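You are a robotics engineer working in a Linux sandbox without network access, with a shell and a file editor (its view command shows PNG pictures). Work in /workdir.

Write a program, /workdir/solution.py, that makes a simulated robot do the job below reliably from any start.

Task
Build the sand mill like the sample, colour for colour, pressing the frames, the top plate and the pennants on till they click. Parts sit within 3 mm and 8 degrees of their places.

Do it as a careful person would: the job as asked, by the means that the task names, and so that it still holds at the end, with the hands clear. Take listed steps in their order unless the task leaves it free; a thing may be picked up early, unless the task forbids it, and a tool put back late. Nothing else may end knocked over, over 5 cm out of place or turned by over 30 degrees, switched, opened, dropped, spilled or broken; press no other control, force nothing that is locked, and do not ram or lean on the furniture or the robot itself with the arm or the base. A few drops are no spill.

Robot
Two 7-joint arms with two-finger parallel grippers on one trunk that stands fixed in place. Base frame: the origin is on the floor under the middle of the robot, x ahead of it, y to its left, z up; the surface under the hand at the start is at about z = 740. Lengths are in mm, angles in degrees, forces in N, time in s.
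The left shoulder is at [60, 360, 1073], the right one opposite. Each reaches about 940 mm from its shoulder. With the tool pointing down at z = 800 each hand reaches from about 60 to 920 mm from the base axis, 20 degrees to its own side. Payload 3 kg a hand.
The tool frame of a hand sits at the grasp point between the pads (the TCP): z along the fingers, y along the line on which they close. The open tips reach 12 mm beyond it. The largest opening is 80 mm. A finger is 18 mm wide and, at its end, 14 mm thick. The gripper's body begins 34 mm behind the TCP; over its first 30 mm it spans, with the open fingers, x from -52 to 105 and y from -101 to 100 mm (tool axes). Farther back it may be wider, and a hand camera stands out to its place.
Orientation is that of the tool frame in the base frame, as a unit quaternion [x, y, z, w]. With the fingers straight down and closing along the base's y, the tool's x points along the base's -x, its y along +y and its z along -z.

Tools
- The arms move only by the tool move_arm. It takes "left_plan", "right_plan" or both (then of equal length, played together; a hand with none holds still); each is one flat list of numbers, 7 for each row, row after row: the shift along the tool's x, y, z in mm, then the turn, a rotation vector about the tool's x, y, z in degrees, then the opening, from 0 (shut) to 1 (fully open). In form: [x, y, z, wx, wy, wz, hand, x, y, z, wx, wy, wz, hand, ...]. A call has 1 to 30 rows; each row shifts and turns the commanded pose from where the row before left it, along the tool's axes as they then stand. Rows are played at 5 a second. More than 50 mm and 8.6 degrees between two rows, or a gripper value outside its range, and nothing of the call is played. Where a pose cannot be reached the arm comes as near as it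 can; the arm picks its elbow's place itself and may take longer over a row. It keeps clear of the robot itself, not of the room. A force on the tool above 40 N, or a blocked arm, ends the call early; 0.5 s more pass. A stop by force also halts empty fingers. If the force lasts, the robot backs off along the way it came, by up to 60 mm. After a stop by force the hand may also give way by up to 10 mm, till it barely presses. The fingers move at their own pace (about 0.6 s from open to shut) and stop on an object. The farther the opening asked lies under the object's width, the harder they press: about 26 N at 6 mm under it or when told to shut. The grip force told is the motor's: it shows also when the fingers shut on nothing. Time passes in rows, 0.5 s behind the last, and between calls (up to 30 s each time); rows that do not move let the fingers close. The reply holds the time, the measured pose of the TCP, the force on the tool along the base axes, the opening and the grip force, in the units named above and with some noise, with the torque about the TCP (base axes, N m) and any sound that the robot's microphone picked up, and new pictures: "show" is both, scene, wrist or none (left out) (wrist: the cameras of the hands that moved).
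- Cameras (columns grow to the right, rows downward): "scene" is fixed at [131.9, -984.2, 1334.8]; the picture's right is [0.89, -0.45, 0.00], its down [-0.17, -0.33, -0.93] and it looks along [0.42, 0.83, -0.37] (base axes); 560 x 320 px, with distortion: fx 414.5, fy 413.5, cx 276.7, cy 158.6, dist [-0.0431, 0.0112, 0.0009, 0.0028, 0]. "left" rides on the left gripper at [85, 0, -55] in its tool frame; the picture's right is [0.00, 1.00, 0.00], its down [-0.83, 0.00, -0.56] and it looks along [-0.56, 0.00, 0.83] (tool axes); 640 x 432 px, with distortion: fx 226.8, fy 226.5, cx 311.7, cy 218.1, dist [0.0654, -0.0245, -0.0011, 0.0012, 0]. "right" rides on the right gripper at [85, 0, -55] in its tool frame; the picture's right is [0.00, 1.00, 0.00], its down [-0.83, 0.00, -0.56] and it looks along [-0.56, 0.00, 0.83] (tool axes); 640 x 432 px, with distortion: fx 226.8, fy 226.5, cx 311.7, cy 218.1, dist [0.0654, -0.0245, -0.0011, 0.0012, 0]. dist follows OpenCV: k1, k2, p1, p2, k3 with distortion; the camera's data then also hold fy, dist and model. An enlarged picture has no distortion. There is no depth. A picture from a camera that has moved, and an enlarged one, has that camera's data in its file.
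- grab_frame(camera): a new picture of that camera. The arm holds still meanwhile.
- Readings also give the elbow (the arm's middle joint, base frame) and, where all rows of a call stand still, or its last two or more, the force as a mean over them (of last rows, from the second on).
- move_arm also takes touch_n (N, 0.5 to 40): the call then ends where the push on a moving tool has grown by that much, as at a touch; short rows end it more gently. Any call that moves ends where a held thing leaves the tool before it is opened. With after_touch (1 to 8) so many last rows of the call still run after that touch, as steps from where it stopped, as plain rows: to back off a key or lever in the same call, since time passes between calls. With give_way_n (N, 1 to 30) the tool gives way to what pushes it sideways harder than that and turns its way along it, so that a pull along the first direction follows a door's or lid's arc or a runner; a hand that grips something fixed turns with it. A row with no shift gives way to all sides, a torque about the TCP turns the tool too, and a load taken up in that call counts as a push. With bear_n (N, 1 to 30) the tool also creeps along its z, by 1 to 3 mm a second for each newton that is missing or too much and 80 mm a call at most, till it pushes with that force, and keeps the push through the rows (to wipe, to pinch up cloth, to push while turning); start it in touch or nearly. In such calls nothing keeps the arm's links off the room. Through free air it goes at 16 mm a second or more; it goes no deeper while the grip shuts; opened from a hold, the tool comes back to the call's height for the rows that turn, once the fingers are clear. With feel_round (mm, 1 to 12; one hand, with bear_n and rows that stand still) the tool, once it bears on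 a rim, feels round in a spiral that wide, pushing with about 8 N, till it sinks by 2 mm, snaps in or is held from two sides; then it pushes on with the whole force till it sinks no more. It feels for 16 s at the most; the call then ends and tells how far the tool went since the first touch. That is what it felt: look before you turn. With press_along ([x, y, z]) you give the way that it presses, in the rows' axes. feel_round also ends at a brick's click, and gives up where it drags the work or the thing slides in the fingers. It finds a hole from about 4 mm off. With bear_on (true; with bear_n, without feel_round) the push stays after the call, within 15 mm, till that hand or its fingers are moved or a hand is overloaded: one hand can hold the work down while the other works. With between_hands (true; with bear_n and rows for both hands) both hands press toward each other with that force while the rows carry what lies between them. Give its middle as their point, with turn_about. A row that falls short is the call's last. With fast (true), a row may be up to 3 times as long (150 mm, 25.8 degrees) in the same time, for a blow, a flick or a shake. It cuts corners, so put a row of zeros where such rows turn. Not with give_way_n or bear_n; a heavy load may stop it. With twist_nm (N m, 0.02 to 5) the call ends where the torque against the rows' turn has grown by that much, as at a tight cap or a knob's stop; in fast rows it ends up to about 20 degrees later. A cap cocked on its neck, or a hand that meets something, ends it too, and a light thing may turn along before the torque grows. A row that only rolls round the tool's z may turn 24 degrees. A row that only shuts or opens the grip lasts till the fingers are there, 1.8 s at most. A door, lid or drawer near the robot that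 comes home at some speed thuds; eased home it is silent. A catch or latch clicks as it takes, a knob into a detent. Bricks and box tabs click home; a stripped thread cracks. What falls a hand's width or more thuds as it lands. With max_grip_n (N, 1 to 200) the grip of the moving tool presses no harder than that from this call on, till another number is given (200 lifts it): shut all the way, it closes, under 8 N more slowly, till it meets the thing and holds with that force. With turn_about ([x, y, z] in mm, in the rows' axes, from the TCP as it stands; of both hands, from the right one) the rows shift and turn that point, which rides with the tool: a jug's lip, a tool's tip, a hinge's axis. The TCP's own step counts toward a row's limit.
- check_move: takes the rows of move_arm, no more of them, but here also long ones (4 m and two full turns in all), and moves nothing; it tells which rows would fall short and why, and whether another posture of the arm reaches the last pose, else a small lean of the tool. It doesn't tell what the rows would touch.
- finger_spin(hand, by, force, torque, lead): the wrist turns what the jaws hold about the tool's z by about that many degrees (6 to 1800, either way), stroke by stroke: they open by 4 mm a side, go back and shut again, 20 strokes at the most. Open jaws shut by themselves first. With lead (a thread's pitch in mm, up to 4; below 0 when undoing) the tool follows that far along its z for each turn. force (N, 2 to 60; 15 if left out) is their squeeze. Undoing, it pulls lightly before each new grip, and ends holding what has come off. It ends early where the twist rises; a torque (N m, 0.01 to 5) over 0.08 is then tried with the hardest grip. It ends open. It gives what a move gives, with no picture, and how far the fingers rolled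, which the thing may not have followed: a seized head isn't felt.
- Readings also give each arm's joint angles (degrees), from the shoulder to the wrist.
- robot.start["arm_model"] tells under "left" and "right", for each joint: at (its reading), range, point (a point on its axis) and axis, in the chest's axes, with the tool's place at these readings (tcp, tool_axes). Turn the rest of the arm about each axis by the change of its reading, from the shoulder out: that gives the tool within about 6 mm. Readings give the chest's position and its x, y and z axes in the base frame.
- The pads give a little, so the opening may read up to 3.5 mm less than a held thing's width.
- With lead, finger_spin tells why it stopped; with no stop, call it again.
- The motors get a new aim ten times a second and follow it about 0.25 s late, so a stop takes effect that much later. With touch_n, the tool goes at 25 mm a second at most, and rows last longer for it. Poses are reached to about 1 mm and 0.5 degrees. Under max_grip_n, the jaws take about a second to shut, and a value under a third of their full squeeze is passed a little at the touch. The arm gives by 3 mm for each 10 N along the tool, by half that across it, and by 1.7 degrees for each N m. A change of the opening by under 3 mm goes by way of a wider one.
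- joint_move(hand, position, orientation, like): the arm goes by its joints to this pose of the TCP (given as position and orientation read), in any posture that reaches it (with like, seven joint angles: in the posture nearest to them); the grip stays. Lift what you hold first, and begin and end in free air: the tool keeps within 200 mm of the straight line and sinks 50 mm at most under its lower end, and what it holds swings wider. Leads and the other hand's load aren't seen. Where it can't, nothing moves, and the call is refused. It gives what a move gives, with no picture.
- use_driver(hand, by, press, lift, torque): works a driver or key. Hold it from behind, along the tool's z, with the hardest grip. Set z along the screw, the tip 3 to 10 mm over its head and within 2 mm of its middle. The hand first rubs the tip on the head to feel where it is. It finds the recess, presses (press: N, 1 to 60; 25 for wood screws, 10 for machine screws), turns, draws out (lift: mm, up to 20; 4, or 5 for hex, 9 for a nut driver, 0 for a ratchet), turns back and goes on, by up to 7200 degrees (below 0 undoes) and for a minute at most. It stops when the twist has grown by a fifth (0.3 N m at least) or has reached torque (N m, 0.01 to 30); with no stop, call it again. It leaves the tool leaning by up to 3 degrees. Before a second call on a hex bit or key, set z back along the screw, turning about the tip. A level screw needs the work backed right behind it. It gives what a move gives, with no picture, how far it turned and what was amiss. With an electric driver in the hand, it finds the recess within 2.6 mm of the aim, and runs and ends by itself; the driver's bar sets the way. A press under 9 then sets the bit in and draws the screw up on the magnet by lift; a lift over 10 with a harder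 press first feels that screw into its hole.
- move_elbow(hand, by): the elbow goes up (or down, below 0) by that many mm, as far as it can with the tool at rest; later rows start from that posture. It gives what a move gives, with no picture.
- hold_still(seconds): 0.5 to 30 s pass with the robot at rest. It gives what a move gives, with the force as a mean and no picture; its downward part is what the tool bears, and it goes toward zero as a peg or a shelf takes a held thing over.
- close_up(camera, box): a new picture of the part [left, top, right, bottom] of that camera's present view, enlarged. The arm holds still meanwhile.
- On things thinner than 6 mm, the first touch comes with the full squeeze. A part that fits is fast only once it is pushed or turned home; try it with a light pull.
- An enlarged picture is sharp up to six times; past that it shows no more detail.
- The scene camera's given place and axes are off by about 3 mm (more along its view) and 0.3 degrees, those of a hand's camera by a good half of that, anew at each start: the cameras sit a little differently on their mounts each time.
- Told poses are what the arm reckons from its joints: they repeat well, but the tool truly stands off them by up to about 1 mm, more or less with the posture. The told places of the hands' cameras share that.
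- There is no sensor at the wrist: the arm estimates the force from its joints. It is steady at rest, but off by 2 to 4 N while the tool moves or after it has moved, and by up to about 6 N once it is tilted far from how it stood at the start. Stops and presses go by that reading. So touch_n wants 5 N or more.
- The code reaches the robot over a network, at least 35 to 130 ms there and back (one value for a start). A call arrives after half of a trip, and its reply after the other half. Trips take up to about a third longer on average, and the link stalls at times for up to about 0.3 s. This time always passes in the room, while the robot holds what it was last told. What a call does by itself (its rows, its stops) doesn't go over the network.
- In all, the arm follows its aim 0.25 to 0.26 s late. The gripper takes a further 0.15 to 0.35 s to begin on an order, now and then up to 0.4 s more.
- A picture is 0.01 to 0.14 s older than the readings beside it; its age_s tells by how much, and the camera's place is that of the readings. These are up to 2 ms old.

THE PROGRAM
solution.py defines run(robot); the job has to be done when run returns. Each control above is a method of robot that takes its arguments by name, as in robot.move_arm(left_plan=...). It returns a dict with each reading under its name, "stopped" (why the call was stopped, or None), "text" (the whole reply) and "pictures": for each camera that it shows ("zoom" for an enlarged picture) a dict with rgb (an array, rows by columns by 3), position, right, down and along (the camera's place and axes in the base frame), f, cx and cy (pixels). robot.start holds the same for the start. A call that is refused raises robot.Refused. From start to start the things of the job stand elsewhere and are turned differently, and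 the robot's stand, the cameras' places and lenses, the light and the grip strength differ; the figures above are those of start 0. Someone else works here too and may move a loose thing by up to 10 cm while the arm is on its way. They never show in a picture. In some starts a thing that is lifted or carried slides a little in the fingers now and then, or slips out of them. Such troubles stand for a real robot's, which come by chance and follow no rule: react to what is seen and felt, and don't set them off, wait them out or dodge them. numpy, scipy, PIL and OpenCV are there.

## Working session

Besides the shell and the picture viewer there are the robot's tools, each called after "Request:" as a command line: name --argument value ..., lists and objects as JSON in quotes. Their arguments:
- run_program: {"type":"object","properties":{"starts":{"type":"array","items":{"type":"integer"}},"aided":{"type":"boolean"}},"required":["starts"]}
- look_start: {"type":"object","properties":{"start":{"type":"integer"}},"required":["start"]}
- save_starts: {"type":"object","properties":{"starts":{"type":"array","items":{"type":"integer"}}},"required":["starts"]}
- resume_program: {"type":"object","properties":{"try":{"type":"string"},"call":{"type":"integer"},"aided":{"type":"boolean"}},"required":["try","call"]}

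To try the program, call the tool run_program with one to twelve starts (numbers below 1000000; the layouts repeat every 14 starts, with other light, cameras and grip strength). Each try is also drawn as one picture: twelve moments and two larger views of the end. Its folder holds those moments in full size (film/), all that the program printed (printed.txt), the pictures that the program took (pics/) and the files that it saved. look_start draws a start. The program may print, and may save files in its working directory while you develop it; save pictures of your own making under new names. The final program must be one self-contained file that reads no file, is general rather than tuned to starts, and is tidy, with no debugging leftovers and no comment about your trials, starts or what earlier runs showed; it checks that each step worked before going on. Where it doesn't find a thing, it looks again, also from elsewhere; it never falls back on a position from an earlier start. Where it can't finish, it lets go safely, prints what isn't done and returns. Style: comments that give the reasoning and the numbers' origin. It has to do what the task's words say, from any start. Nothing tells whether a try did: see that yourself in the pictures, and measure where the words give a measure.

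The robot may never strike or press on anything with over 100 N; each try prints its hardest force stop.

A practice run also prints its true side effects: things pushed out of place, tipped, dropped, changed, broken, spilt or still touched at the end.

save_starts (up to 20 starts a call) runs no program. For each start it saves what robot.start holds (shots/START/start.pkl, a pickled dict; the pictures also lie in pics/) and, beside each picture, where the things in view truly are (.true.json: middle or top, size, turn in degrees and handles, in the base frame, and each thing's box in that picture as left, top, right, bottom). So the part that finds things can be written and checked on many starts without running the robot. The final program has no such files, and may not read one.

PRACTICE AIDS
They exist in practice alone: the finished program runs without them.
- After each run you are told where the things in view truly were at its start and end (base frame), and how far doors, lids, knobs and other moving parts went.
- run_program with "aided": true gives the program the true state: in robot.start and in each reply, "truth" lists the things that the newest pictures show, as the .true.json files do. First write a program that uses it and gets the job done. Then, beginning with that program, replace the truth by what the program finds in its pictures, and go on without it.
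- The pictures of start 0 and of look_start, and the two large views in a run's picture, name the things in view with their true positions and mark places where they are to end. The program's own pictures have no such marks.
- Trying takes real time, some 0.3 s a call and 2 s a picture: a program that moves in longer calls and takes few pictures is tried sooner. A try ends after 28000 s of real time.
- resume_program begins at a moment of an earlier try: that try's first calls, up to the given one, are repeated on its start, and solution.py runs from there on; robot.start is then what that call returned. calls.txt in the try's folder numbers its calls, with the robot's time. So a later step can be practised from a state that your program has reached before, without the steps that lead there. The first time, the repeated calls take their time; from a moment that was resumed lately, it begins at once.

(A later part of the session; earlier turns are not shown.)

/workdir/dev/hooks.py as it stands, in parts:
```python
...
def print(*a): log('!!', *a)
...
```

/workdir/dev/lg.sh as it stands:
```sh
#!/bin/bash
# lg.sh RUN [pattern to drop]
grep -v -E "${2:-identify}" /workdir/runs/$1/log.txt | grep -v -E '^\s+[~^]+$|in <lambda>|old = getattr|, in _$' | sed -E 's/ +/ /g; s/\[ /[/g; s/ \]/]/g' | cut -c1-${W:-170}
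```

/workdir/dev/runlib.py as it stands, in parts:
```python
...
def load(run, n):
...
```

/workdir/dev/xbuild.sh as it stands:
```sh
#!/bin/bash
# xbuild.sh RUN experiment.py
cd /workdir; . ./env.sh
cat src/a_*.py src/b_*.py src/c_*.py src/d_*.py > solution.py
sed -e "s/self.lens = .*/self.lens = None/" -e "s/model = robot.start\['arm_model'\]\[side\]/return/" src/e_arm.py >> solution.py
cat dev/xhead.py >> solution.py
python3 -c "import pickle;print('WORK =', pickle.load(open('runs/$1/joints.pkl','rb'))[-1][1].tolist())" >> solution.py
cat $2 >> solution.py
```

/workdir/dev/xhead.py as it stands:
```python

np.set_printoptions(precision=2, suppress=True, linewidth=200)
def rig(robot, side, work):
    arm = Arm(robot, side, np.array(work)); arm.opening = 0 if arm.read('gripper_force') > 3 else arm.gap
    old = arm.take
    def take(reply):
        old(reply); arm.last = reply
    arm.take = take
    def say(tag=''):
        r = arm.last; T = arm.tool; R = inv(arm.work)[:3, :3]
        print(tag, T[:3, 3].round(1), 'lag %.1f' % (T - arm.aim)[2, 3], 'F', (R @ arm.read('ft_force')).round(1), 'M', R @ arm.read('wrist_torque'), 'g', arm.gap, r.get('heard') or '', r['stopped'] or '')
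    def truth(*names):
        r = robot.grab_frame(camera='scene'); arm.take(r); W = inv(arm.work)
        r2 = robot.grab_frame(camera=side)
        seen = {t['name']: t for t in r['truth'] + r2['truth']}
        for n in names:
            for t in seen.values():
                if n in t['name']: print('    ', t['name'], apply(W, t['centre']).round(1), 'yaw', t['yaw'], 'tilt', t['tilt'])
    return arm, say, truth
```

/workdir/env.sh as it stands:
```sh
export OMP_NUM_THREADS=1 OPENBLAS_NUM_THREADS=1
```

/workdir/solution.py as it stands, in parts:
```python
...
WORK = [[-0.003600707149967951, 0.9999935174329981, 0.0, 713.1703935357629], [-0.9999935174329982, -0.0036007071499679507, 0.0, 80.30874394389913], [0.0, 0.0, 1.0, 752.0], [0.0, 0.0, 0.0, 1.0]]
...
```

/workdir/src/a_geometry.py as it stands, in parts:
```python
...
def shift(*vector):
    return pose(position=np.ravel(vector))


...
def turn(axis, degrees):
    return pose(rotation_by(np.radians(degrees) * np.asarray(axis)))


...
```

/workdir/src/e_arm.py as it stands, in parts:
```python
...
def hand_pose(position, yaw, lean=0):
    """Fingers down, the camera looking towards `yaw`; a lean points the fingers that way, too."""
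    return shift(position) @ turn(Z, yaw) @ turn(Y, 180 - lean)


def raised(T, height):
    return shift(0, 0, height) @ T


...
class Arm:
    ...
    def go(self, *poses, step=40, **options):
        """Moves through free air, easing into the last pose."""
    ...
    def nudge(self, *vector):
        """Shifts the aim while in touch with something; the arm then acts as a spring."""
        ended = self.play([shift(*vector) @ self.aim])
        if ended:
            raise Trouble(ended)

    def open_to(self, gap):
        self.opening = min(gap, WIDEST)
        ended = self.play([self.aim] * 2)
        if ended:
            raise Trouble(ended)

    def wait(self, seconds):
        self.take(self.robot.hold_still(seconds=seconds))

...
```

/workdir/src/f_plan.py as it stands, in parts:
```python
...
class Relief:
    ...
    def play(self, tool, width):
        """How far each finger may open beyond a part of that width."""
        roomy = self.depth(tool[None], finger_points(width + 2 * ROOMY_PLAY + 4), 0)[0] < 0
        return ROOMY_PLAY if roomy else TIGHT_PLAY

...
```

Request:
resume_program --try "013_start8" --call 158 --aided true

```text
start 8: the program ran to its end; ended at 231 s after 17 calls; force stops 0; side effects: none; picture: runs/014_start8/film.png
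truly, at the start (base frame, mm): white catch pan middle [586.0, 50.0, 759.0], turned 1.0 degrees; purple pail middle [559.0, 11.0, 755.0], turned -100.0 degrees; yellow mill wheel middle [717.0, 308.0, 770.0], turned -90.0 degrees; pink mill wheel middle [642.0, 318.0, 770.0], turned -38.0 degrees; orange mill wheel middle [692.0, 197.0, 770.0], turned -80.0 degrees; yellow hopper middle [710.0, -178.0, 772.0], turned -82.0 degrees; green sieve middle [805.0, 103.0, 760.0], turned 2.0 degrees; blue frame middle [829.0, 7.0, 781.0], turned -5.0 degrees; red frame middle [794.0, 215.0, 781.0], turned 71.0 degrees; green frame middle [817.0, 318.0, 781.0], turned 91.0 degrees; white top plate middle [630.0, 165.0, 761.0], turned -90.0 degrees; red pennant middle [566.0, 146.0, 770.0], turned -28.0 degrees; red pennant middle [587.0, -143.0, 770.0], turned -36.0 degrees; sample mill middle [793.0, -111.0, 878.0], turned -90.0 degrees; teal mill foot middle [715.0, 79.0, 767.0], turned -90.0 degrees; paddle wheel axle middle [675.0, -309.0, 770.0], turned -90.0 degrees
truly, at the end (base frame, mm): white catch pan middle [715.0, 100.0, 765.0], turned -90.0 degrees; purple pail middle [559.0, 14.0, 754.0], turned -101.0 degrees; yellow mill wheel middle [714.0, 100.0, 805.0], turned -89.0 degrees; pink mill wheel middle [642.0, 318.0, 770.0], turned -38.0 degrees; orange mill wheel middle [692.0, 197.0, 770.0], turned -80.0 degrees; yellow hopper middle [710.0, -178.0, 772.0], turned -82.0 degrees; green sieve middle [805.0, 103.0, 760.0], turned 2.0 degrees; blue frame middle [715.0, 100.0, 805.0], turned 91.0 degrees; red frame middle [715.0, 100.0, 857.0], turned 91.0 degrees; green frame middle [817.0, 318.0, 781.0], turned 91.0 degrees; white top plate middle [630.0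, 165.0, 761.0], turned -90.0 degrees; red pennant middle [566.0, 146.0, 770.0], turned -28.0 degrees; red pennant middle [587.0, -143.0, 770.0], turned -36.0 degrees; teal mill foot middle [715.0, 79.0, 767.0], turned -90.0 degrees; mill work board middle [718.0, 80.0, 751.0], turned -90.0 degrees; sample mill middle [793.0, -111.0, 878.0], turned -90.0 degrees
     teal mill foot [ 1.3  1.8 15. ] yaw -90.0 tilt 0
     blue frame [-19.7   1.8  53. ] yaw 91.0 tilt 0
     red frame [-19.7   1.8 107. ] yaw 91.0 tilt 0
0 [-19.1   0.2 125.2] lag 0.6 F [ 0.3 -1.6 -0.3] M [0.31 0.14 0.04] g 69.6  
1 [-19.    0.5 124.3] lag 0.1 F [ 0.4 -1.6  0.1] M [0.29 0.15 0.02] g 69.6  
2 [-18.9   0.5 124.5] lag 0.7 F [ 0.3 -1.3  0.1] M [0.24 0.07 0.07] g 69.6  
3 [-18.9   0.6 123.8] lag 0.4 F [ 0.3 -0.4  1.4] M [ 0.   -0.03  0.1 ] g 69.6  
4 [-18.9   0.5 123.8] lag 0.8 F [ 0.7 -0.5  1. ] M [-0.03 -0.06  0.12] g 69.6  
5 [-18.9   0.5 123.6] lag 1.0 F [ 0.3 -0.3  2.9] M [ 0.   -0.06  0.13] g 69.6  
6 [-18.9   0.5 123.6] lag 1.4 F [ 0.1 -0.1  3. ] M [ 0.05 -0.06  0.09] g 69.6  
7 [-18.9   0.6 122.6] lag 0.8 F [ 0.4 -0.5  4.3] M [ 0.11 -0.03  0.05] g 69.6 snap, pop 
     teal mill foot [ 1.3  1.8 15. ] yaw -90.0 tilt 0
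     blue frame [-19.7   1.8  53. ] yaw 91.0 tilt 0
     red frame [-18.7   1.8 105. ] yaw 91.0 tilt 0
wait [-18.9   0.6 122.5] lag 0.7 F [ 0.2 -0.3  4. ] M [ 0.16 -0.01  0.  ] g 69.6  
open [-18.9   0.4 121.4] lag -0.4 F [ 0.7 -1.2 -0.2] M [0.05 0.14 0.02] g 79.9  
wait [-18.9   0.5 121.5] lag -0.3 F [ 0.8 -1.   0. ] M [0.05 0.14 0.05] g 79.9  
     teal mill foot [ 1.3  1.8 15. ] yaw -90.0 tilt 0
     blue frame [-19.7   1.8  53. ] yaw 91.0 tilt 0
     red frame [-19.7   1.8 105. ] yaw 91.0 tilt 0
```

```bash
cd /workdir && cat > dev/x1.py <<'E'
def run(robot):
    arm, say, truth = rig(robot, 'left', WORK)
    arm.open_to(80); say('open')
    arm.go(raised(arm.tool, 40))
    truth('red frame')
    F = shift(-19.3, 1.2, 76) @ turn(Z, 1)
    arm.opening = 51
    T = F @ hand_pose((0, 0, 58 + 12), 90 - 27.3)
    arm.go(raised(T, 15)); arm.go(raised(T, 4)); say('above')
    for k in range(10):
        arm.nudge(0, 0, -1); say(k)
        if arm.last.get('heard'): truth('foot', 'blue frame', 'red frame'); break
    for k in range(2):
        arm.nudge(0, 0, -1); say(k)
    arm.go(raised(T, 15)); say('up')
    truth('foot', 'blue frame', 'red frame')
E
dev/xbuild.sh 013_start8 dev/x1.py
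```

```text
(no output)
```

Request:
resume_program --try "013_start8" --call 158 --aided true

```text
start 8: the program ran to its end; ended at 232 s after 18 calls; force stops 0; side effects: none; picture: runs/015_start8/film.png
truly, at the start (base frame, mm): white catch pan middle [586.0, 50.0, 759.0], turned 1.0 degrees; purple pail middle [559.0, 11.0, 755.0], turned -100.0 degrees; yellow mill wheel middle [717.0, 308.0, 770.0], turned -90.0 degrees; pink mill wheel middle [642.0, 318.0, 770.0], turned -38.0 degrees; orange mill wheel middle [692.0, 197.0, 770.0], turned -80.0 degrees; yellow hopper middle [710.0, -178.0, 772.0], turned -82.0 degrees; green sieve middle [805.0, 103.0, 760.0], turned 2.0 degrees; blue frame middle [829.0, 7.0, 781.0], turned -5.0 degrees; red frame middle [794.0, 215.0, 781.0], turned 71.0 degrees; green frame middle [817.0, 318.0, 781.0], turned 91.0 degrees; white top plate middle [630.0, 165.0, 761.0], turned -90.0 degrees; red pennant middle [566.0, 146.0, 770.0], turned -28.0 degrees; red pennant middle [587.0, -143.0, 770.0], turned -36.0 degrees; sample mill middle [793.0, -111.0, 878.0], turned -90.0 degrees; teal mill foot middle [715.0, 79.0, 767.0], turned -90.0 degrees; paddle wheel axle middle [675.0, -309.0, 770.0], turned -90.0 degrees
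truly, at the end (base frame, mm): white catch pan middle [716.0, 100.0, 765.0], turned -90.0 degrees; purple pail middle [559.0, 14.0, 754.0], turned -101.0 degrees; yellow mill wheel middle [715.0, 99.0, 805.0], turned -89.0 degrees; pink mill wheel middle [642.0, 318.0, 770.0], turned -38.0 degrees; orange mill wheel middle [692.0, 197.0, 770.0], turned -80.0 degrees; yellow hopper middle [710.0, -178.0, 772.0], turned -82.0 degrees; green sieve middle [805.0, 103.0, 760.0], turned 2.0 degrees; blue frame middle [715.0, 100.0, 805.0], turned 91.0 degrees; red frame middle [715.0, 100.0, 857.0], turned 91.0 degrees; green frame middle [817.0, 318.0, 781.0], turned 91.0 degrees; white top plate middle [630.0, 165.0, 761.0], turned -90.0 degrees; red pennant middle [566.0, 146.0, 770.0], turned -28.0 degrees; red pennant middle [587.0, -143.0, 770.0], turned -36.0 degrees; teal mill foot middle [715.0, 79.0, 767.0], turned -90.0 degrees; mill work board middle [718.0, 80.0, 751.0], turned -90.0 degrees; sample mill middle [793.0, -112.0, 878.0], turned -90.0 degrees
open [-19.1   0.2 125. ] lag 0.0 F [ 0.2 -1.5  0.3] M [0.32 0.09 0.08] g 79.9  
     red frame [-19.7   1.8 106. ] yaw 91.0 tilt 0
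above [-19.1   1.1 150.1] lag 0.0 F [0.7 0.2 1.9] M [0.1  0.16 0.12] g 50.9  
0 [-18.9   1.1 149.2] lag 0.1 F [-0.5  0.1  1.6] M [0.14 0.02 0.06] g 50.9  
1 [-19.    1.3 148.1] lag 0.0 F [ 0.4 -0.2  1.1] M [0.06 0.1  0.23] g 50.9  
2 [-18.8   1.1 147.5] lag 0.4 F [ 0.8 -0.1  2.4] M [0.12 0.18 0.17] g 50.9  
3 [-18.8   1.1 147.4] lag 1.3 F [0.4 0.1 3.8] M [0.2  0.11 0.12] g 50.9  
4 [-18.8   1.1 146.3] lag 1.2 F [ 1.1 -0.4  3.6] M [0.04 0.17 0.16] g 50.9 snap 
     teal mill foot [ 1.3  1.8 15. ] yaw -90.0 tilt 0
     blue frame [-19.7   1.8  53. ] yaw 91.0 tilt 0
     red frame [-19.7   1.8 105. ] yaw 91.0 tilt 0
0 [-18.8   1.7 146.5] lag 2.4 F [ 1.  -2.7  6.1] M [-0.08  0.09  0.14] g 50.9  
1 [-18.7   1.5 146.4] lag 3.3 F [ 0.7 -1.9  7.5] M [-0.06  0.09  0.13] g 50.9  
up [-18.6   2.  160.3] lag 0.0 F [ 0.9 -0.3 -1.6] M [0.14 0.07 0.07] g 50.9  
     teal mill foot [ 1.3  1.8 15. ] yaw -90.0 tilt 0
     blue frame [-19.7   1.8  53. ] yaw 91.0 tilt 0
     red frame [-19.7   1.8 105. ] yaw 91.0 tilt 0
```

```bash
cd /workdir && cat $(ls -d runs/* | tail -1)/printed.txt | head -0; ls runs | tail -2
```

```text
014_start8
015_start8
```

```bash
cd /workdir && cat > dev/x1.py <<'E'
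def run(robot):
    arm, say, truth = rig(robot, 'left', WORK)
    G = arm.tool
    for k in range(4):
        arm.nudge(0, 0, -1.2); say(k)
        if arm.last.get('heard'): break
    F = shift(-19.3, 1.2, 76) @ turn(Z, 1)
    def press(yaw, gap, z, n):
        arm.go(arm.tool); arm.open_to(80); say('open')
        arm.go(raised(arm.tool, 40))
        arm.opening = gap
        T = F @ hand_pose((0, 0, z + 12), yaw)
        arm.go(raised(T, 20)); arm.go(raised(T, 3)); say('above')
        for k in range(n):
            arm.nudge(0, 0, -1.5); say(k)
            if arm.last.get('heard'): break
        arm.go(raised(T, 20)); say('up')
        truth('foot', 'blue frame', 'red frame')
    press(90 - 27.3, 51, 58, 7)
    arm.opening = 80
    arm.go(raised(G, 40)); arm.go(G, step=10); arm.open_to(0); say('grip')
    for k in range(2):
        arm.nudge(0, 0, 2); say('lift')
    truth('foot', 'blue frame', 'red frame')
    arm.nudge(0, 0, -2); say('lower')
    press(90, 44, 52, 7)
E
dev/xbuild.sh 013_start8 dev/x1.py
```

```text
(no output)
```

Request:
resume_program --try "013_start8" --call 158 --aided true

```text
start 8: the program ran to its end; ended at 254 s after 41 calls; force stops 0; side effects: none; picture: runs/016_start8/film.png
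truly, at the start (base frame, mm): white catch pan middle [586.0, 50.0, 759.0], turned 1.0 degrees; purple pail middle [559.0, 11.0, 755.0], turned -100.0 degrees; yellow mill wheel middle [717.0, 308.0, 770.0], turned -90.0 degrees; pink mill wheel middle [642.0, 318.0, 770.0], turned -38.0 degrees; orange mill wheel middle [692.0, 197.0, 770.0], turned -80.0 degrees; yellow hopper middle [710.0, -178.0, 772.0], turned -82.0 degrees; green sieve middle [805.0, 103.0, 760.0], turned 2.0 degrees; blue frame middle [829.0, 7.0, 781.0], turned -5.0 degrees; red frame middle [794.0, 215.0, 781.0], turned 71.0 degrees; green frame middle [817.0, 318.0, 781.0], turned 91.0 degrees; white top plate middle [630.0, 165.0, 761.0], turned -90.0 degrees; red pennant middle [566.0, 146.0, 770.0], turned -28.0 degrees; red pennant middle [587.0, -143.0, 770.0], turned -36.0 degrees; sample mill middle [793.0, -111.0, 878.0], turned -90.0 degrees; teal mill foot middle [715.0, 79.0, 767.0], turned -90.0 degrees; paddle wheel axle middle [675.0, -309.0, 770.0], turned -90.0 degrees
truly, at the end (base frame, mm): white catch pan middle [716.0, 100.0, 765.0], turned -90.0 degrees; purple pail middle [559.0, 14.0, 754.0], turned -101.0 degrees; yellow mill wheel middle [715.0, 99.0, 805.0], turned -89.0 degrees; pink mill wheel middle [642.0, 318.0, 770.0], turned -38.0 degrees; orange mill wheel middle [692.0, 197.0, 770.0], turned -80.0 degrees; yellow hopper middle [710.0, -178.0, 772.0], turned -82.0 degrees; green sieve middle [805.0, 103.0, 760.0], turned 2.0 degrees; blue frame middle [716.0, 99.0, 805.0], turned 91.0 degrees; red frame middle [716.0, 99.0, 857.0], turned 91.0 degrees; green frame middle [817.0, 318.0, 781.0], turned 91.0 degrees; white top plate middle [630.0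, 165.0, 761.0], turned -90.0 degrees; red pennant middle [566.0, 146.0, 770.0], turned -28.0 degrees; red pennant middle [587.0, -143.0, 770.0], turned -36.0 degrees; teal mill foot middle [716.0, 79.0, 767.0], turned -90.0 degrees; mill work board middle [718.0, 80.0, 751.0], turned -90.0 degrees; sample mill middle [793.0, -112.0, 878.0], turned -90.0 degrees
0.18 0.06] g 69.6  
2 [-19.1   0.7 122.6] lag 1.2 F [-0.1 -1.2  3.2] M [ 0.15 -0.08  0.19] g 69.6 snap, pop 
open [-19.2   0.7 122.6] lag 0.0 F [ 0.7 -1.1 -0.1] M [ 0.13 -0.04  0.18] g 79.9  
above [-19.3   1.6 149. ] lag 0.0 F [-0.1  0.6  1.6] M [ 0.09 -0.01  0.08] g 50.9  
0 [-19.3   1.5 147.8] lag 0.3 F [ 0.6 -0.5  0.5] M [0.17 0.18 0.22] g 50.9  
1 [-19.3   1.5 146.5] lag 0.5 F [ 1.1 -1.2  1.2] M [-0.1   0.21  0.09] g 50.9  
2 [-19.3   1.5 146.4] lag 1.9 F [ 0.7 -1.5  5.1] M [-0.06  0.12  0.1 ] g 50.9  
3 [-19.3   1.6 146.3] lag 3.3 F [ 0.7 -1.6  6.7] M [-0.09  0.17  0.06] g 50.9  
4 [-19.2   1.8 146.3] lag 4.8 F [ 0.9 -1.8 10.5] M [-0.2   0.2   0.01] g 50.9  
5 [-19.2   2.  146.3] lag 6.3 F [ 0.3 -2.6 12.3] M [-0.1   0.2  -0.06] g 50.9  
6 [-19.2   1.9 146.2] lag 7.7 F [ 0.4 -1.  15.7] M [-0.09  0.17  0.  ] g 50.9  
up [-19.5   1.3 165.9] lag 0.0 F [-0.2 -1.3 -0.8] M [0.27 0.14 0.12] g 50.9  
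     teal mill foot [ 2.3  1.8 15. ] yaw -90.0 tilt 0
     blue frame [-19.7   1.8  53. ] yaw 91.0 tilt 0
     red frame [-19.7   1.8 105. ] yaw 91.0 tilt 0
grip [-19.8   0.5 124.6] lag 0.3 F [0.8 0.7 1.2] M [0.15 0.16 0.07] g 69.6  
lift [-19.8   0.5 126.7] lag 0.4 F [ 0.5 -0.1 -1.8] M [0.13 0.08 0.04] g 69.6  
lift [-19.6   0.5 128. ] lag -0.3 F [ 0.3 -0.1 -1.7] M [ 0.24  0.05 -0.06] g 69.6  
     teal mill foot [ 1.3  1.8 15. ] yaw -90.0 tilt 0
     blue frame [-19.7   1.8  57. ] yaw 91.0 tilt 0
     red frame [-19.7   1.8 109. ] yaw 91.0 tilt 0
lower [-19.7   0.6 126.6] lag 0.3 F [-0.7 -0.3 -0.3] M [0.21 0.04 0.11] g 69.6  
open [-19.7   0.6 126.9] lag 0.0 F [-0.4 -0.3  1.1] M [ 0.09  0.07 -0.03] g 79.9  
above [-20.8   1.5 143. ] lag 0.0 F [ 0.4 -0.5  1.2] M [0.11 0.32 0.34] g 43.9  
0 [-20.1   1.4 141.9] lag 0.4 F [-0.1  0.1  0.7] M [0.04 0.02 0.15] g 43.9  
1 [-20.2   1.3 141.6] lag 1.6 F [-0.1  0.1  2.9] M [-0.04  0.16  0.1 ] g 44.2  
2 [-20.1   0.9 140.4] lag 1.9 F [-1.  -0.2  5.5] M [-0.05 -0.09  0.18] g 43.9  
3 [-20.1   0.9 140.3] lag 3.3 F [-1.2 -0.6  7.3] M [0.05 0.   0.17] g 43.9  
4 [-20.1   1.  140.3] lag 4.8 F [-1.2 -1.5 10.4] M [-0.06  0.04  0.08] g 43.9  
5 [-20.    1.2 140.3] lag 6.3 F [-1.  -1.8 12.7] M [-0.1   0.03  0.  ] g 43.9  
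6 [-20.    1.3 140.3] lag 7.8 F [-0.7 -2.5 16.4] M [-0.14  0.05 -0.05] g 43.9  
up [-18.1   1.3 160.2] lag 0.0 F [-0.2 -0.6 -1.9] M [0.15 0.08 0.08] g 43.9  
     teal mill foot [ 1.3  2.8 15. ] yaw -90.0 tilt 0
     blue frame [-18.7   2.8  53. ] yaw 91.0 tilt 0
     red frame [-18.7   2.8 105. ] yaw 91.0 tilt 0
```

```bash
cd /workdir && tail -3 runs/016_start8/calls.txt; cat > dev/x1.py <<'E'
def run(robot):
    arm, say, truth = rig(robot, 'left', WORK)
    F = shift(-19.3, 1.8, 76) @ turn(Z, 1)
    G = F @ hand_pose((0, 0, 46), 90)
    arm.opening = 80
    arm.go(raised(G, 40)); arm.go(G, step=10); arm.open_to(0); say('grip')
    for k in range(2):
        arm.nudge(0, 0, 2); say('lift')
    truth('foot', 'blue frame', 'red frame')
    arm.nudge(0, 0, 20); say('lift')
    truth('foot', 'blue frame', 'red frame')
    arm.nudge(0, 0, -16); arm.nudge(0, 0, -3);  arm.nudge(0, 0, -3); say('lower')
    def press(yaw, gap, z, n):
        arm.go(arm.tool); arm.open_to(80); say('open')
        arm.go(raised(arm.tool, 40))
        arm.opening = gap
        T = F @ hand_pose((0, 0, z + 12), yaw)
        arm.go(raised(T, 20)); arm.go(raised(T, 3)); say('above')
        for k in range(n):
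            arm.nudge(0, 0, -1.5); say(k)
            if arm.last.get('heard'): break
        arm.go(raised(T, 20)); say('up')
    press(90 - 27.3, 51, 58, 4)
E
dev/xbuild.sh 013_start8 dev/x1.py
```

```text
197 253.5 s move_arm
198 253.6 s grab_frame
199 253.6 s grab_frame
```

Request:
resume_program --try "016_start8" --call 197 --aided true

```text
start 8: the program ran to its end; ended at 272 s after 23 calls; force stops 0; side effects: none; picture: runs/017_start8/film.png
truly, at the start (base frame, mm): white catch pan middle [586.0, 50.0, 759.0], turned 1.0 degrees; purple pail middle [559.0, 11.0, 755.0], turned -100.0 degrees; yellow mill wheel middle [717.0, 308.0, 770.0], turned -90.0 degrees; pink mill wheel middle [642.0, 318.0, 770.0], turned -38.0 degrees; orange mill wheel middle [692.0, 197.0, 770.0], turned -80.0 degrees; yellow hopper middle [710.0, -178.0, 772.0], turned -82.0 degrees; green sieve middle [805.0, 103.0, 760.0], turned 2.0 degrees; blue frame middle [829.0, 7.0, 781.0], turned -5.0 degrees; red frame middle [794.0, 215.0, 781.0], turned 71.0 degrees; green frame middle [817.0, 318.0, 781.0], turned 91.0 degrees; white top plate middle [630.0, 165.0, 761.0], turned -90.0 degrees; red pennant middle [566.0, 146.0, 770.0], turned -28.0 degrees; red pennant middle [587.0, -143.0, 770.0], turned -36.0 degrees; sample mill middle [793.0, -111.0, 878.0], turned -90.0 degrees; teal mill foot middle [715.0, 79.0, 767.0], turned -90.0 degrees; paddle wheel axle middle [675.0, -309.0, 770.0], turned -90.0 degrees
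truly, at the end (base frame, mm): white catch pan middle [716.0, 99.0, 765.0], turned -90.0 degrees; purple pail middle [559.0, 14.0, 754.0], turned -101.0 degrees; yellow mill wheel middle [715.0, 99.0, 805.0], turned -90.0 degrees; pink mill wheel middle [642.0, 318.0, 770.0], turned -38.0 degrees; orange mill wheel middle [692.0, 197.0, 770.0], turned -80.0 degrees; yellow hopper middle [710.0, -178.0, 772.0], turned -82.0 degrees; green sieve middle [805.0, 103.0, 760.0], turned 2.0 degrees; blue frame middle [716.0, 99.0, 805.0], turned 90.0 degrees; red frame middle [716.0, 99.0, 857.0], turned 90.0 degrees; green frame middle [817.0, 318.0, 781.0], turned 91.0 degrees; white top plate middle [630.0, 165.0, 761.0], turned -90.0 degrees; red pennant middle [566.0, 146.0, 770.0], turned -28.0 degrees; red pennant middle [587.0, -143.0, 770.0], turned -36.0 degrees; teal mill foot middle [716.0, 78.0, 767.0], turned -90.0 degrees; mill work board middle [718.0, 80.0, 751.0], turned -90.0 degrees; sample mill middle [793.0, -112.0, 878.0], turned -90.0 degrees
grip [-19.7   1.3 121.9] lag 0.4 F [ 0.3  0.5 -1. ] M [0.05 0.06 0.05] g 69.6  
lift [-19.6   1.3 123.7] lag 0.2 F [ 1.2  0.1 -2.3] M [0.13 0.31 0.05] g 69.6  
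lift [-19.7   1.3 125.3] lag -0.2 F [ 0.7  0.4 -2.8] M [-0.06  0.24  0.06] g 69.6  
     teal mill foot [ 1.3  2.8 15. ] yaw -90.0 tilt 0
     blue frame [-19.7   2.8  56. ] yaw 91.0 tilt 0
     red frame [-19.7   2.8 108. ] yaw 91.0 tilt 0
lift [-19.8   1.1 145.8] lag 0.3 F [ 0.1  0.2 -1.8] M [-0.    0.15  0.07] g 69.6  
     teal mill foot [ 1.3  2.8 15. ] yaw -90.0 tilt 0
     blue frame [-19.7   1.8  77. ] yaw 91.0 tilt 0
     red frame [-19.7   1.8 129. ] yaw 91.0 tilt 0
lower [-19.4   1.4 123.8] lag 0.3 F [ 1.1 -0.6  0.3] M [0.08 0.18 0.25] g 69.6  
open [-18.8   1.6 124.4] lag -0.2 F [0.8 0.1 1.6] M [0.14 0.08 0.05] g 79.9  
above [-19.2   1.7 148.9] lag 0.0 F [1.5 0.1 0.7] M [0.13 0.18 0.  ] g 50.9  
0 [-19.5   1.6 147.5] lag 0.1 F [ 1.5 -1.4  1.9] M [0.21 0.11 0.02] g 50.9  
1 [-19.4   1.8 147. ] lag 1.1 F [ 1.2 -1.7  3.6] M [ 0.26  0.04 -0.11] g 50.9  
2 [-19.4   2.  146.3] lag 1.9 F [ 0.7 -1.3  5.3] M [ 0.   -0.04 -0.06] g 50.9  
3 [-19.4   2.1 146.3] lag 3.4 F [ 0.5 -1.3  6.3] M [-0.    0.01 -0.07] g 50.9  
up [-20.1   1.7 166.1] lag 0.0 F [ 1.4 -0.1 -0.7] M [ 0.19  0.03 -0.03] g 50.9
```

```bash
cd /workdir && tail -9 runs/017_start8/calls.txt; cat > dev/x1.py <<'E'
def run(robot):
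    arm, say, truth = rig(robot, 'left', WORK)
    arm.nudge(0, 0, -8); say('push')
    arm.nudge(0, 0, 20); say('up')
E
dev/xbuild.sh 013_start8 dev/x1.py
```

```text
212 264.5 s move_arm
213 265.4 s move_arm
214 267.0 s move_arm
215 267.7 s move_arm
216 268.5 s move_arm
217 269.2 s move_arm
218 270.0 s move_arm
219 270.8 s move_arm
220 271.7 s move_arm
```

Request:
resume_program --try "017_start8" --call 215 --aided true

```text
start 8: the program ran to its end; ended at 269 s after 2 calls; force stops 0; side effects: none; picture: runs/018_start8/film.png
truly, at the start (base frame, mm): white catch pan middle [586.0, 50.0, 759.0], turned 1.0 degrees; purple pail middle [559.0, 11.0, 755.0], turned -100.0 degrees; yellow mill wheel middle [717.0, 308.0, 770.0], turned -90.0 degrees; pink mill wheel middle [642.0, 318.0, 770.0], turned -38.0 degrees; orange mill wheel middle [692.0, 197.0, 770.0], turned -80.0 degrees; yellow hopper middle [710.0, -178.0, 772.0], turned -82.0 degrees; green sieve middle [805.0, 103.0, 760.0], turned 2.0 degrees; blue frame middle [829.0, 7.0, 781.0], turned -5.0 degrees; red frame middle [794.0, 215.0, 781.0], turned 71.0 degrees; green frame middle [817.0, 318.0, 781.0], turned 91.0 degrees; white top plate middle [630.0, 165.0, 761.0], turned -90.0 degrees; red pennant middle [566.0, 146.0, 770.0], turned -28.0 degrees; red pennant middle [587.0, -143.0, 770.0], turned -36.0 degrees; sample mill middle [793.0, -111.0, 878.0], turned -90.0 degrees; teal mill foot middle [715.0, 79.0, 767.0], turned -90.0 degrees; paddle wheel axle middle [675.0, -309.0, 770.0], turned -90.0 degrees
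truly, at the end (base frame, mm): white catch pan middle [716.0, 99.0, 765.0], turned -90.0 degrees; purple pail middle [559.0, 14.0, 754.0], turned -101.0 degrees; yellow mill wheel middle [715.0, 99.0, 805.0], turned -90.0 degrees; pink mill wheel middle [642.0, 318.0, 770.0], turned -38.0 degrees; orange mill wheel middle [692.0, 197.0, 770.0], turned -80.0 degrees; yellow hopper middle [710.0, -178.0, 772.0], turned -82.0 degrees; green sieve middle [805.0, 103.0, 760.0], turned 2.0 degrees; blue frame middle [716.0, 99.0, 805.0], turned 90.0 degrees; red frame middle [716.0, 99.0, 857.0], turned 90.0 degrees; green frame middle [817.0, 318.0, 781.0], turned 91.0 degrees; white top plate middle [630.0, 165.0, 761.0], turned -90.0 degrees; red pennant middle [566.0, 146.0, 770.0], turned -28.0 degrees; red pennant middle [587.0, -143.0, 770.0], turned -36.0 degrees; teal mill foot middle [716.0, 78.0, 767.0], turned -90.0 degrees; mill work board middle [718.0, 80.0, 751.0], turned -90.0 degrees; sample mill middle [793.0, -112.0, 878.0], turned -90.0 degrees
push [-19.4   2.  146.5] lag 5.3 F [ 0.8 -3.5 11.5] M [0.14 0.07 0.02] g 51.1  
up [-19.5   1.7 160.7] lag -0.5 F [-0.4 -1.  -2. ] M [ 0.13  0.03 -0.02] g 50.9
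```

```bash
cd /workdir && cat > dev/x1.py <<'E'
def run(robot):
    arm, say, truth = rig(robot, 'left', WORK)
    F = shift(-19.3, 2.2, 76) @ turn(Z, 0.5)
    G = F @ hand_pose((0, 0, 46), 90)
    def rearm():
        arm.nudge(0, 0, 25); arm.opening = 80
        arm.go(raised(G, 40)); arm.go(G, step=10); arm.open_to(0)
        arm.nudge(0, 0, 5); say(' lift'); arm.nudge(0, 0, -3); arm.open_to(80); arm.go(raised(G, 40))
    def over(x, y, yaw, gap):
        arm.opening = gap; T = F @ hand_pose((x, y, 70), yaw)
        arm.go(raised(T, 20)); arm.go(raised(T, 3))
    def hard(): arm.nudge(0, 0, -17); say('hard'); arm.wait(2)
    def side(): over(29, 0, 0, 16); arm.nudge(0, 0, -4); say('side'); arm.nudge(0, 0, -4)
    def corner(): over(0, 15, 90, 44); arm.nudge(0, 0, -4); say('edge'); arm.nudge(0, 0, -4)
    def bear(): over(0, 0, 62.7, 51); arm.play([arm.aim] * 12, bear_n=15); arm.aim = arm.tool
    def slow():
        over(0, 0, 62.7, 51); arm.play([raised(arm.aim, -0.2 * k) for k in range(1, 31)])
    for f in (hard, side, corner, bear, slow):
        f(); say(f.__name__)
        if arm.clicks: break
        rearm()
    arm.nudge(0, 0, 25); say('up')
E
dev/xbuild.sh 013_start8 dev/x1.py
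```

```text
(no output)
```

Request:
resume_program --try "017_start8" --call 215 --aided true

```text
start 8: the program ran to its end; ended at 343 s after 57 calls; force stops 0; side effects: none; picture: runs/019_start8/film.png
truly, at the start (base frame, mm): white catch pan middle [586.0, 50.0, 759.0], turned 1.0 degrees; purple pail middle [559.0, 11.0, 755.0], turned -100.0 degrees; yellow mill wheel middle [717.0, 308.0, 770.0], turned -90.0 degrees; pink mill wheel middle [642.0, 318.0, 770.0], turned -38.0 degrees; orange mill wheel middle [692.0, 197.0, 770.0], turned -80.0 degrees; yellow hopper middle [710.0, -178.0, 772.0], turned -82.0 degrees; green sieve middle [805.0, 103.0, 760.0], turned 2.0 degrees; blue frame middle [829.0, 7.0, 781.0], turned -5.0 degrees; red frame middle [794.0, 215.0, 781.0], turned 71.0 degrees; green frame middle [817.0, 318.0, 781.0], turned 91.0 degrees; white top plate middle [630.0, 165.0, 761.0], turned -90.0 degrees; red pennant middle [566.0, 146.0, 770.0], turned -28.0 degrees; red pennant middle [587.0, -143.0, 770.0], turned -36.0 degrees; sample mill middle [793.0, -111.0, 878.0], turned -90.0 degrees; teal mill foot middle [715.0, 79.0, 767.0], turned -90.0 degrees; paddle wheel axle middle [675.0, -309.0, 770.0], turned -90.0 degrees
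truly, at the end (base frame, mm): white catch pan middle [716.0, 100.0, 765.0], turned -90.0 degrees; purple pail middle [559.0, 14.0, 754.0], turned -101.0 degrees; yellow mill wheel middle [716.0, 99.0, 806.0], turned -90.0 degrees; pink mill wheel middle [642.0, 318.0, 770.0], turned -38.0 degrees; orange mill wheel middle [692.0, 197.0, 770.0], turned -80.0 degrees; yellow hopper middle [710.0, -178.0, 772.0], turned -82.0 degrees; green sieve middle [805.0, 103.0, 760.0], turned 2.0 degrees; blue frame middle [716.0, 100.0, 806.0], turned 90.0 degrees; red frame middle [716.0, 100.0, 858.0], turned 90.0 degrees; green frame middle [817.0, 318.0, 781.0], turned 91.0 degrees; white top plate middle [630.0, 165.0, 761.0], turned -90.0 degrees; red pennant middle [566.0, 146.0, 770.0], turned -28.0 degrees; red pennant middle [587.0, -143.0, 770.0], turned -36.0 degrees; teal mill foot middle [716.0, 79.0, 767.0], turned -90.0 degrees; mill work board middle [718.0, 80.0, 751.0], turned -90.0 degrees; sample mill middle [793.0, -112.0, 878.0], turned -90.0 degrees
hard [-19.5   2.4 146.3] lag 14.1 F [ 0.2 -4.4 27.4] M [ 0.11 -0.03  0.05] g 50.9  
hard [-19.4   2.6 146.3] lag 14.1 F [ 0.5 -3.3 26.9] M [ 0.08 -0.04 -0.1 ] g 50.9  
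 lift [-19.4   1.9 126.1] lag -0.7 F [ 0.5  0.7 -1.9] M [-0.04  0.09  0.1 ] g 69.6  
side [  9.8   2.6 146.4] lag 1.4 F [ 0.5 -0.7  4.1] M [0.18 0.14 0.1 ] g 16.3  
side [  9.9   2.9 146.3] lag 5.3 F [-0.3 -2.2 10.5] M [0.07 0.06 0.17] g 16.8  
 lift [-19.1   2.  126.7] lag -0.4 F [ 1.  -0.2 -1.4] M [0.14 0.28 0.03] g 69.6  
edge [-18.7  17.7 146.4] lag 1.5 F [ 1.  -2.1  4.1] M [0.3  0.16 0.17] g 43.9  
corner [-18.7  17.8 146.3] lag 5.4 F [ 0.1 -1.3 12.4] M [0.27 0.1  0.13] g 43.9  
 lift [-19.2   2.2 126.2] lag -0.2 F [ 1.8  0.4 -2.6] M [ 0.01 -0.01  0.09] g 69.6  
bear [-19.1   2.8 146.1] lag 0.0 F [ 1.  -2.4 14.9] M [-0.09  0.22  0.15] g 50.9  
 lift [-19.7   2.2 127.4] lag 0.1 F [ 0.  -0.4 -2.3] M [0.17 0.16 0.18] g 69.6  
slow [-18.6   2.2 146.4] lag 3.3 F [ 0.3 -0.8  7.5] M [ 0.15  0.22 -0.03] g 50.9  
 lift [-19.8   1.4 126.9] lag 0.5 F [ 0.5 -0.8 -2.1] M [-0.03  0.06  0.01] g 69.6  
up [-19.5   2.6 187.4] lag 0.5 F [-0.   0.9 -1.9] M [-0.17  0.08  0.08] g 79.9
```

```bash
cd /workdir && for r in 012_start1 012_start2 012_start3 013_start0 013_start1 013_start3 013_start5 013_start10; do echo == $r; grep -E "heard|MOVE.*(frame|plate|pennant) seat" runs/$r/log.txt | sed -E 's/ +/ /g; s/\[ /[/g; s/ \]/]/g; s/cost [0-9.]+ //; s/\[[-0-9. ]+\] yaw[-0-9]+ pitch[-0-9]+ roll[-0-9]+ ->//' | cut -c1-110 | head -24; done
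```

```text
== 012_start1
[209s c189 p55] MOVE blue frame seat right w70  [-18. -14. 52.] yaw90 pitch20 roll-0
[231s c207 p59] heard snap
== 012_start2
[125s c93 p40] MOVE blue frame seat left w48  [-51. -0. 69.] yaw-0 pitch20 roll-0
[148s c110 p44] heard snap
[184s c145 p49] MOVE red frame seat left w70  [-21. -2. 112.] yaw-90 pitch-30 roll-0
[211s c162 p53] heard snap
[250s c197 p58] MOVE green frame seat left w70  [-21. 0. 174.] yaw-90 pitch-0 roll-0
[273s c215 p62] heard snap
[309s c249 p67] MOVE white top plate seat left w48  [-31. 1. 192.] yaw-0 pitch-0 roll-0
[330s c266 p71] heard snap
[353s c280 p73] heard thud
[468s c357 p96] MOVE red pennant seat right w4  [23. 1. 219.] yaw165 pitch0 roll-0
[489s c372 p100] heard pop
[494s c374 p100] heard pop
[497s c377 p100] heard pop
[501s c383 p102] heard snap, snap
[505s c386 p102] heard pop
[517s c399 p104] heard snap
== 012_start3
[118s c88 p39] MOVE blue frame seat left w48  [-50. 1. 69.] yaw-0 pitch10 roll0
[141s c105 p43] heard snap
== 013_start0
== 013_start1
[108s c85 p39] MOVE blue frame seat right w70 s0  [-19. -3. 69.] yaw90 pitch30 roll0
[131s c102 p43] heard snap
[164s c136 p48] MOVE red frame seat right w12 s0  [-49. -16. 122.] yaw90 pitch0 roll0
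[183s c154 p52] heard snap
== 013_start3
== 013_start5
== 013_start10
[130s c104 p43] MOVE blue frame seat left w70 s0  [-21. -2. 69.] yaw91 pitch10 roll-0
[150s c121 p47] heard snap
[184s c154 p52] MOVE red frame seat left w12 s0  [9. -16. 123.] yaw91 pitch20 roll-0
[210s c172 p56] heard snap, pop
[290s c247 p70] MOVE red frame seat left w70 s0  [-21. -3. 119.] yaw-88 pitch-70 roll-0
```

```bash
cd /workdir && W=150 dev/lg.sh 012_start2 'identify|short at' | sed -n '/c357/,$p' | head -32; W=150 dev/lg.sh 013_start10 'identify|short at' | sed -n '/c104 /,/c190/p' | head -30
```

```text
[468s c357 p96] MOVE red pennant seat right cost 0.1 w4 [228. -97. 30.] yaw162 pitch-0 roll-0 -> [23. 1. 219.] yaw165 pitch0 roll-0
[474s c359 p97] measure red pennant [228.4 -96.8 -0.] y0.8 t0.0 moved[0.4 -0.2 -0.1] s0.71 err[0.6 0. 0.5]
[481s c365 p98] held d [1.1 0.2 -1.] [0.8 -3.4 -2.] gap 3.5 s0.60 err[3.1 -0.8 -0.1]
[485s c367 p99] held d [1. 0.1 -1.] [-0.1 -0.8 0.3] gap 3.5 s0.74 err[4.4 -1.9 1.7]
[485s c368 p100] base white top plate [-20.7 -0.1 179.2] y-0.1 t0.0 d [0.6 -0.9 0.7] s0.74 err[0.2 -0.6 -0.8]
[489s c372 p100] heard pop
[494s c374 p100] heard pop
[497s c377 p100] heard pop
[497s c377 p100] lower False off [-1.4 0.9 3.4] F [-2.3 1.2 11.8] calls 9
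[499s c380 p101] held d [-0. 0. 0.] [-0. 0.1 0.1] gap 3.5 s0.70 err[4.7 -1.3 1.7]
[499s c381 p102] base white top plate [-21.6 0.3 180.1] y-1.2 t0.0 d [-0.9 0.4 0.9] s0.67 err[-0.7 -0.2 -1.9]
[501s c383 p102] heard snap, snap
[505s c386 p102] heard pop
[510s c390 p102] lower False off [-0.7 0.3 2.8] F [-1.8 -1. 7.6] calls 9
[513s c393 p103] held d [0.1 -0. 0.] [0. 0.2 0.2] gap 3.5 s0.69 err[4.6 -1.3 2.2]
[513s c394 p104] base white top plate [-20.3 -0.5 181.4] y-1.8 t0.0 d [1.3 -0.8 1.3] s0.77 err[-0.4 -0. -1.6]
[517s c399 p104] heard snap
[517s c399 p104] lower True off [-0.1 -0.2 2.7] F [-0.6 0.3 2.5] calls 5
[521s c402 p104] !! red pennant: no grasp is within reach
[524s c404 p104] !! red pennant: no grasp is within reach
[528s c406 p104] !! red pennant: no grasp is within reach
[536s c409 p104] !! Not done: ['yellow hopper', 'green sieve', 'red pennant']
[536s c409 p104] END cpu 95
[130s c104 p43] MOVE blue frame seat left cost 1.1 w70 s0 [-94. 98. 46.] yaw122 pitch10 roll0 -> [-21. -2. 69.] yaw91 pitch10 roll-0
[135s c106 p44] measure blue frame [-95.3 99. -0.9] y32.3 t0.0 moved[-0.6 0.8 -0.1] s0.77 err[-0. 0.2 -0.9]
[142s c112 p45] held d [0.9 -0.3 0.4] [0.6 0.5 0.2] gap 69.6 s0.75 err[0.3 0. -0.9]
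[145s c114 p46] held d [0. 0. 0.1] [-0. 0. -0.] gap 69.6 s0.78 err[-0. 0.6 -0.2]
[145s c115 p47] base teal foot [-1.3 -0.2 -0.7] y1.4 t0.0 d [-0.5 0.5 0.4] s0.79 err[-2.3 0.7 -0.7]
[150s c121 p47] heard snap
[150s c121 p47] lower True off [0.2 -0.2 0.1] F [0.3 -0.4 5.9] calls 6
[154s c125 p47] MOVE yellow wheel seat left cost 0.4 w76 s0 [-264. -33. 20.] yaw83 pitch0 roll-4 -> [-21. -1. 56.] yaw91 pitch0 roll-0
[158s c127 p48] measure yellow wheel [-264.4 -32.7 15.9] y-7.3 t30.6 moved[-1. 0.7 -0.4] s0.74 err[-0.1 -0.6 -1.1]
[165s c133 p49] held d [-0.8 0.1 -0.8] [0.2 -0. 0.] gap 75.1 s0.78 err[-0.2 -0.3 -1.]
[169s c135 p50] held d [0. 0. -0.] [-0.1 0. -0.] gap 75.1 s0.81 err[0.5 0. -0.5]
[169s c136 p51] base blue frame [-20.8 -0.8 23.3] y-178.5 t0.0 d [0.5 -0.1 -0.1] s0.89 err[0.2 -0.4 -0.7]
[180s c149 p51] lower True off [0.8 0.2 0.1] F [-0.7 0. 2.8] calls 13
[184s c154 p52] MOVE red frame seat left cost 12.7 w12 s0 [6. 78. 47.] yaw-0 pitch20 roll-0 -> [9. -16. 123.] yaw91 pitch20 roll-0
[192s c156 p53] measure red frame [22.7 107.8 -0.8] y89.6 t0.0 moved[-0.2 1.3 -0.2] s0.79 err[0.2 0.2 -0.8]
[199s c162 p54] held d [0.2 0.1 0.4] [0.1 -0.2 -0.2] gap 11.5 s0.65 err[0.3 0.8 -1.]
[204s c164 p55] held d [0. -0.1 -0.] [0.1 0.2 0.2] gap 11.5 s0.75 err[-0.3 0.1 -0.5]
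[204s c165 p56] base blue frame [-20.8 -0.2 23.3] y-178.5 t0.0 d [-0. 0.6 -0.] s0.89 err[0.2 0.2 -0.7]
[210s c172 p56] heard snap, pop
[213s c176 p56] lower False off [0.5 0.1 -0.3] F [-0.2 0.5 15.7] calls 11
[216s c179 p57] held d [0.1 0.1 -0.] [-0.1 0.1 0.1] gap 11.5 s0.73 err[0. 0.6 -1.1]
[216s c180 p58] base blue frame [-20.8 -0.2 23.3] y-178.5 t0.0 d [0. 0. 0.] s0.06 err[-0.8 0.2 -42.7]
[225s c191 p58] lower False off [0.4 0.2 -0.2] F [-3. 1.9 15.3] calls 11
[228s c194 p59] held d [0.1 0.1 -0.1] [-0.2 0. 0.] gap 11.5 s0.74 err[-0.4 0.2 -1.1]
[228s c195 p60] base blue frame [-20.8 -0.2 23.3] y-178.5 t0.0 d [0. 0. 0.] s0.08 err[0.2 -0.8 -42.7]
[238s c207 p60] lower False off [0.1 0.6 -0.4] F [0.4 1.3 14.8] calls 12
[241s c210 p61] held d [-0.1 0.1 -0.] [-0.1 -0.1 -0.] gap 11.5 s0.72 err[-0.2 0.1 -0.8]
[241s c211 p62] base blue frame [-20.8 -0.2 23.3] y-178.5 t0.0 d [0. 0. 0.] s0.06 err[-0.8 0.2 -42.7]
[248s c217 p62] lower False off [1.4 -0.3 5.7] F [0.1 1.2 9.7] calls 6
[250s c218 p62] !! red frame: it would not go home
```

```bash
cd /workdir && . ./env.sh && python3 - <<'E'
import pickle, numpy as np
np.set_printoptions(precision=0, suppress=True)
Q=pickle.load(open('runs/012_start2/joints.pkl','rb')) if __import__('os').path.exists('runs/012_start2/joints.pkl') else []
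Q+=pickle.load(open('runs/013_start8/joints.pkl','rb'))[:110]
last=None
for s,w,t,j,e in Q:
    yaw=np.degrees(np.arctan2(-t[1,0],-t[0,0]))
    if s=='left' and abs(t[0,3]+20)<35 and abs(t[1,3])<20 and (last is None or abs(yaw-last)>20): print(t[:3,3], round(yaw), j); last=yaw
E
cat > dev/x1.py <<'E'
def run(robot):
    arm, say, truth = rig(robot, 'left', WORK)
    arm.go(raised(arm.tool, 80)); arm.opening = 80
    P = (-19.3, -60, 240)
    arm.go(hand_pose(P, 90), hand_pose(P, 180), hand_pose(P, 270), hand_pose(P, 270, -55)); say('turned')
    G = hand_pose((-19.3, -12, 62), 270.5, -55)
    arm.go(G @ shift(0, 0, -60)); arm.go(G, step=8, touch_n=8); say('at')
    arm.open_to(0); say('grip')
    for k in range(5):
        arm.nudge(0, 0, -1); say(k)
        if arm.clicks: break
    if not arm.clicks:
        arm.go(raised(G, 4)); say('lift'); truth('foot', 'blue frame')
        for k in range(8):
            arm.nudge(0, 0, -1); say(k)
            if arm.clicks: break
E
dev/xbuild.sh 013_start8 dev/x1.py
```

```text
[-51.  -1. 130.] 0 [-14.  54.  47.  89. -25.  44. -56.]
[-19.   1. 124.] 90 [ 14.  51.  21.  73. -19.  59.  38.]
[-20.  -2. 152.] -91 [   3.   43.   32.   95.  -66.   36. -105.]
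[-21.   1. 177.] 90 [ 14.  47.  22.  72. -18.  64.  37.]
[-21.   0. 214.] -90 [  -2.   54.   49.   69.  -39.   74. -134.]
[-33.   1. 250.] 0 [  4.  46.  38.  69. -28.  74. -49.]
[  8. -15. 103.] 90 [-94. -84. 100. 100.  91.  59. -14.]
```

```bash
cd /workdir && sed -i 's/hand_pose(P, 90), hand_pose(P, 180), hand_pose(P, 270),/hand_pose(P, 60), hand_pose(P, 0), hand_pose(P, 270, -10),/' dev/x1.py && dev/xbuild.sh 013_start8 dev/x1.py
```

```text
(no output)
```

Request:
resume_program --try "017_start8" --call 215 --aided true

```text
start 8: the program ran to its end; ended at 283 s after 7 calls; force stops 0; side effects: mill frame blue is still touched; picture: runs/020_start8/film.png
truly, at the start (base frame, mm): white catch pan middle [586.0, 50.0, 759.0], turned 1.0 degrees; purple pail middle [559.0, 11.0, 755.0], turned -100.0 degrees; yellow mill wheel middle [717.0, 308.0, 770.0], turned -90.0 degrees; pink mill wheel middle [642.0, 318.0, 770.0], turned -38.0 degrees; orange mill wheel middle [692.0, 197.0, 770.0], turned -80.0 degrees; yellow hopper middle [710.0, -178.0, 772.0], turned -82.0 degrees; green sieve middle [805.0, 103.0, 760.0], turned 2.0 degrees; blue frame middle [829.0, 7.0, 781.0], turned -5.0 degrees; red frame middle [794.0, 215.0, 781.0], turned 71.0 degrees; green frame middle [817.0, 318.0, 781.0], turned 91.0 degrees; white top plate middle [630.0, 165.0, 761.0], turned -90.0 degrees; red pennant middle [566.0, 146.0, 770.0], turned -28.0 degrees; red pennant middle [587.0, -143.0, 770.0], turned -36.0 degrees; sample mill middle [793.0, -111.0, 878.0], turned -90.0 degrees; teal mill foot middle [715.0, 79.0, 767.0], turned -90.0 degrees; paddle wheel axle middle [675.0, -309.0, 770.0], turned -90.0 degrees
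truly, at the end (base frame, mm): white catch pan middle [716.0, 100.0, 765.0], turned -90.0 degrees; purple pail middle [559.0, 14.0, 754.0], turned -101.0 degrees; yellow mill wheel middle [715.0, 99.0, 805.0], turned -90.0 degrees; pink mill wheel middle [642.0, 318.0, 770.0], turned -38.0 degrees; orange mill wheel middle [692.0, 197.0, 770.0], turned -80.0 degrees; yellow hopper middle [710.0, -178.0, 772.0], turned -82.0 degrees; green sieve middle [805.0, 103.0, 760.0], turned 2.0 degrees; blue frame middle [716.0, 100.0, 805.0], turned 90.0 degrees; red frame middle [716.0, 100.0, 857.0], turned 90.0 degrees; green frame middle [817.0, 318.0, 781.0], turned 91.0 degrees; white top plate middle [630.0, 165.0, 761.0], turned -90.0 degrees; red pennant middle [587.0, -143.0, 770.0], turned -36.0 degrees; teal mill foot middle [716.0, 79.0, 767.0], turned -90.0 degrees; mill work board middle [718.0, 80.0, 751.0], turned -90.0 degrees; sample mill middle [793.0, -112.0, 878.0], turned -90.0 degrees; paddle wheel axle middle [675.0, -309.0, 770.0], turned -90.0 degrees
turned [-19.1 -60.9 240.3] lag 0.0 F [ 0.5 -0.5  0.7] M [-0.01 -0.08  0.15] g 79.9  
at [-20.5 -11.7  61.7] lag 0.0 F [ 0.3 -1.4  1.9] M [0.06 0.19 0.19] g 79.9  
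grip [-20.5 -12.1  61.7] lag 0.0 F [ 1.7 -0.9  2.5] M [-0.01  0.08  0.28] g 69.6  
0 [-20.5 -12.1  61.5] lag 0.8 F [ 1.6 -0.7  4.3] M [0.11 0.14 0.27] g 69.6  
1 [-19.9 -12.5  60.6] lag 0.9 F [ 2.5 -3.5  5.6] M [0.17 0.29 0.38] g 69.6 snap
```

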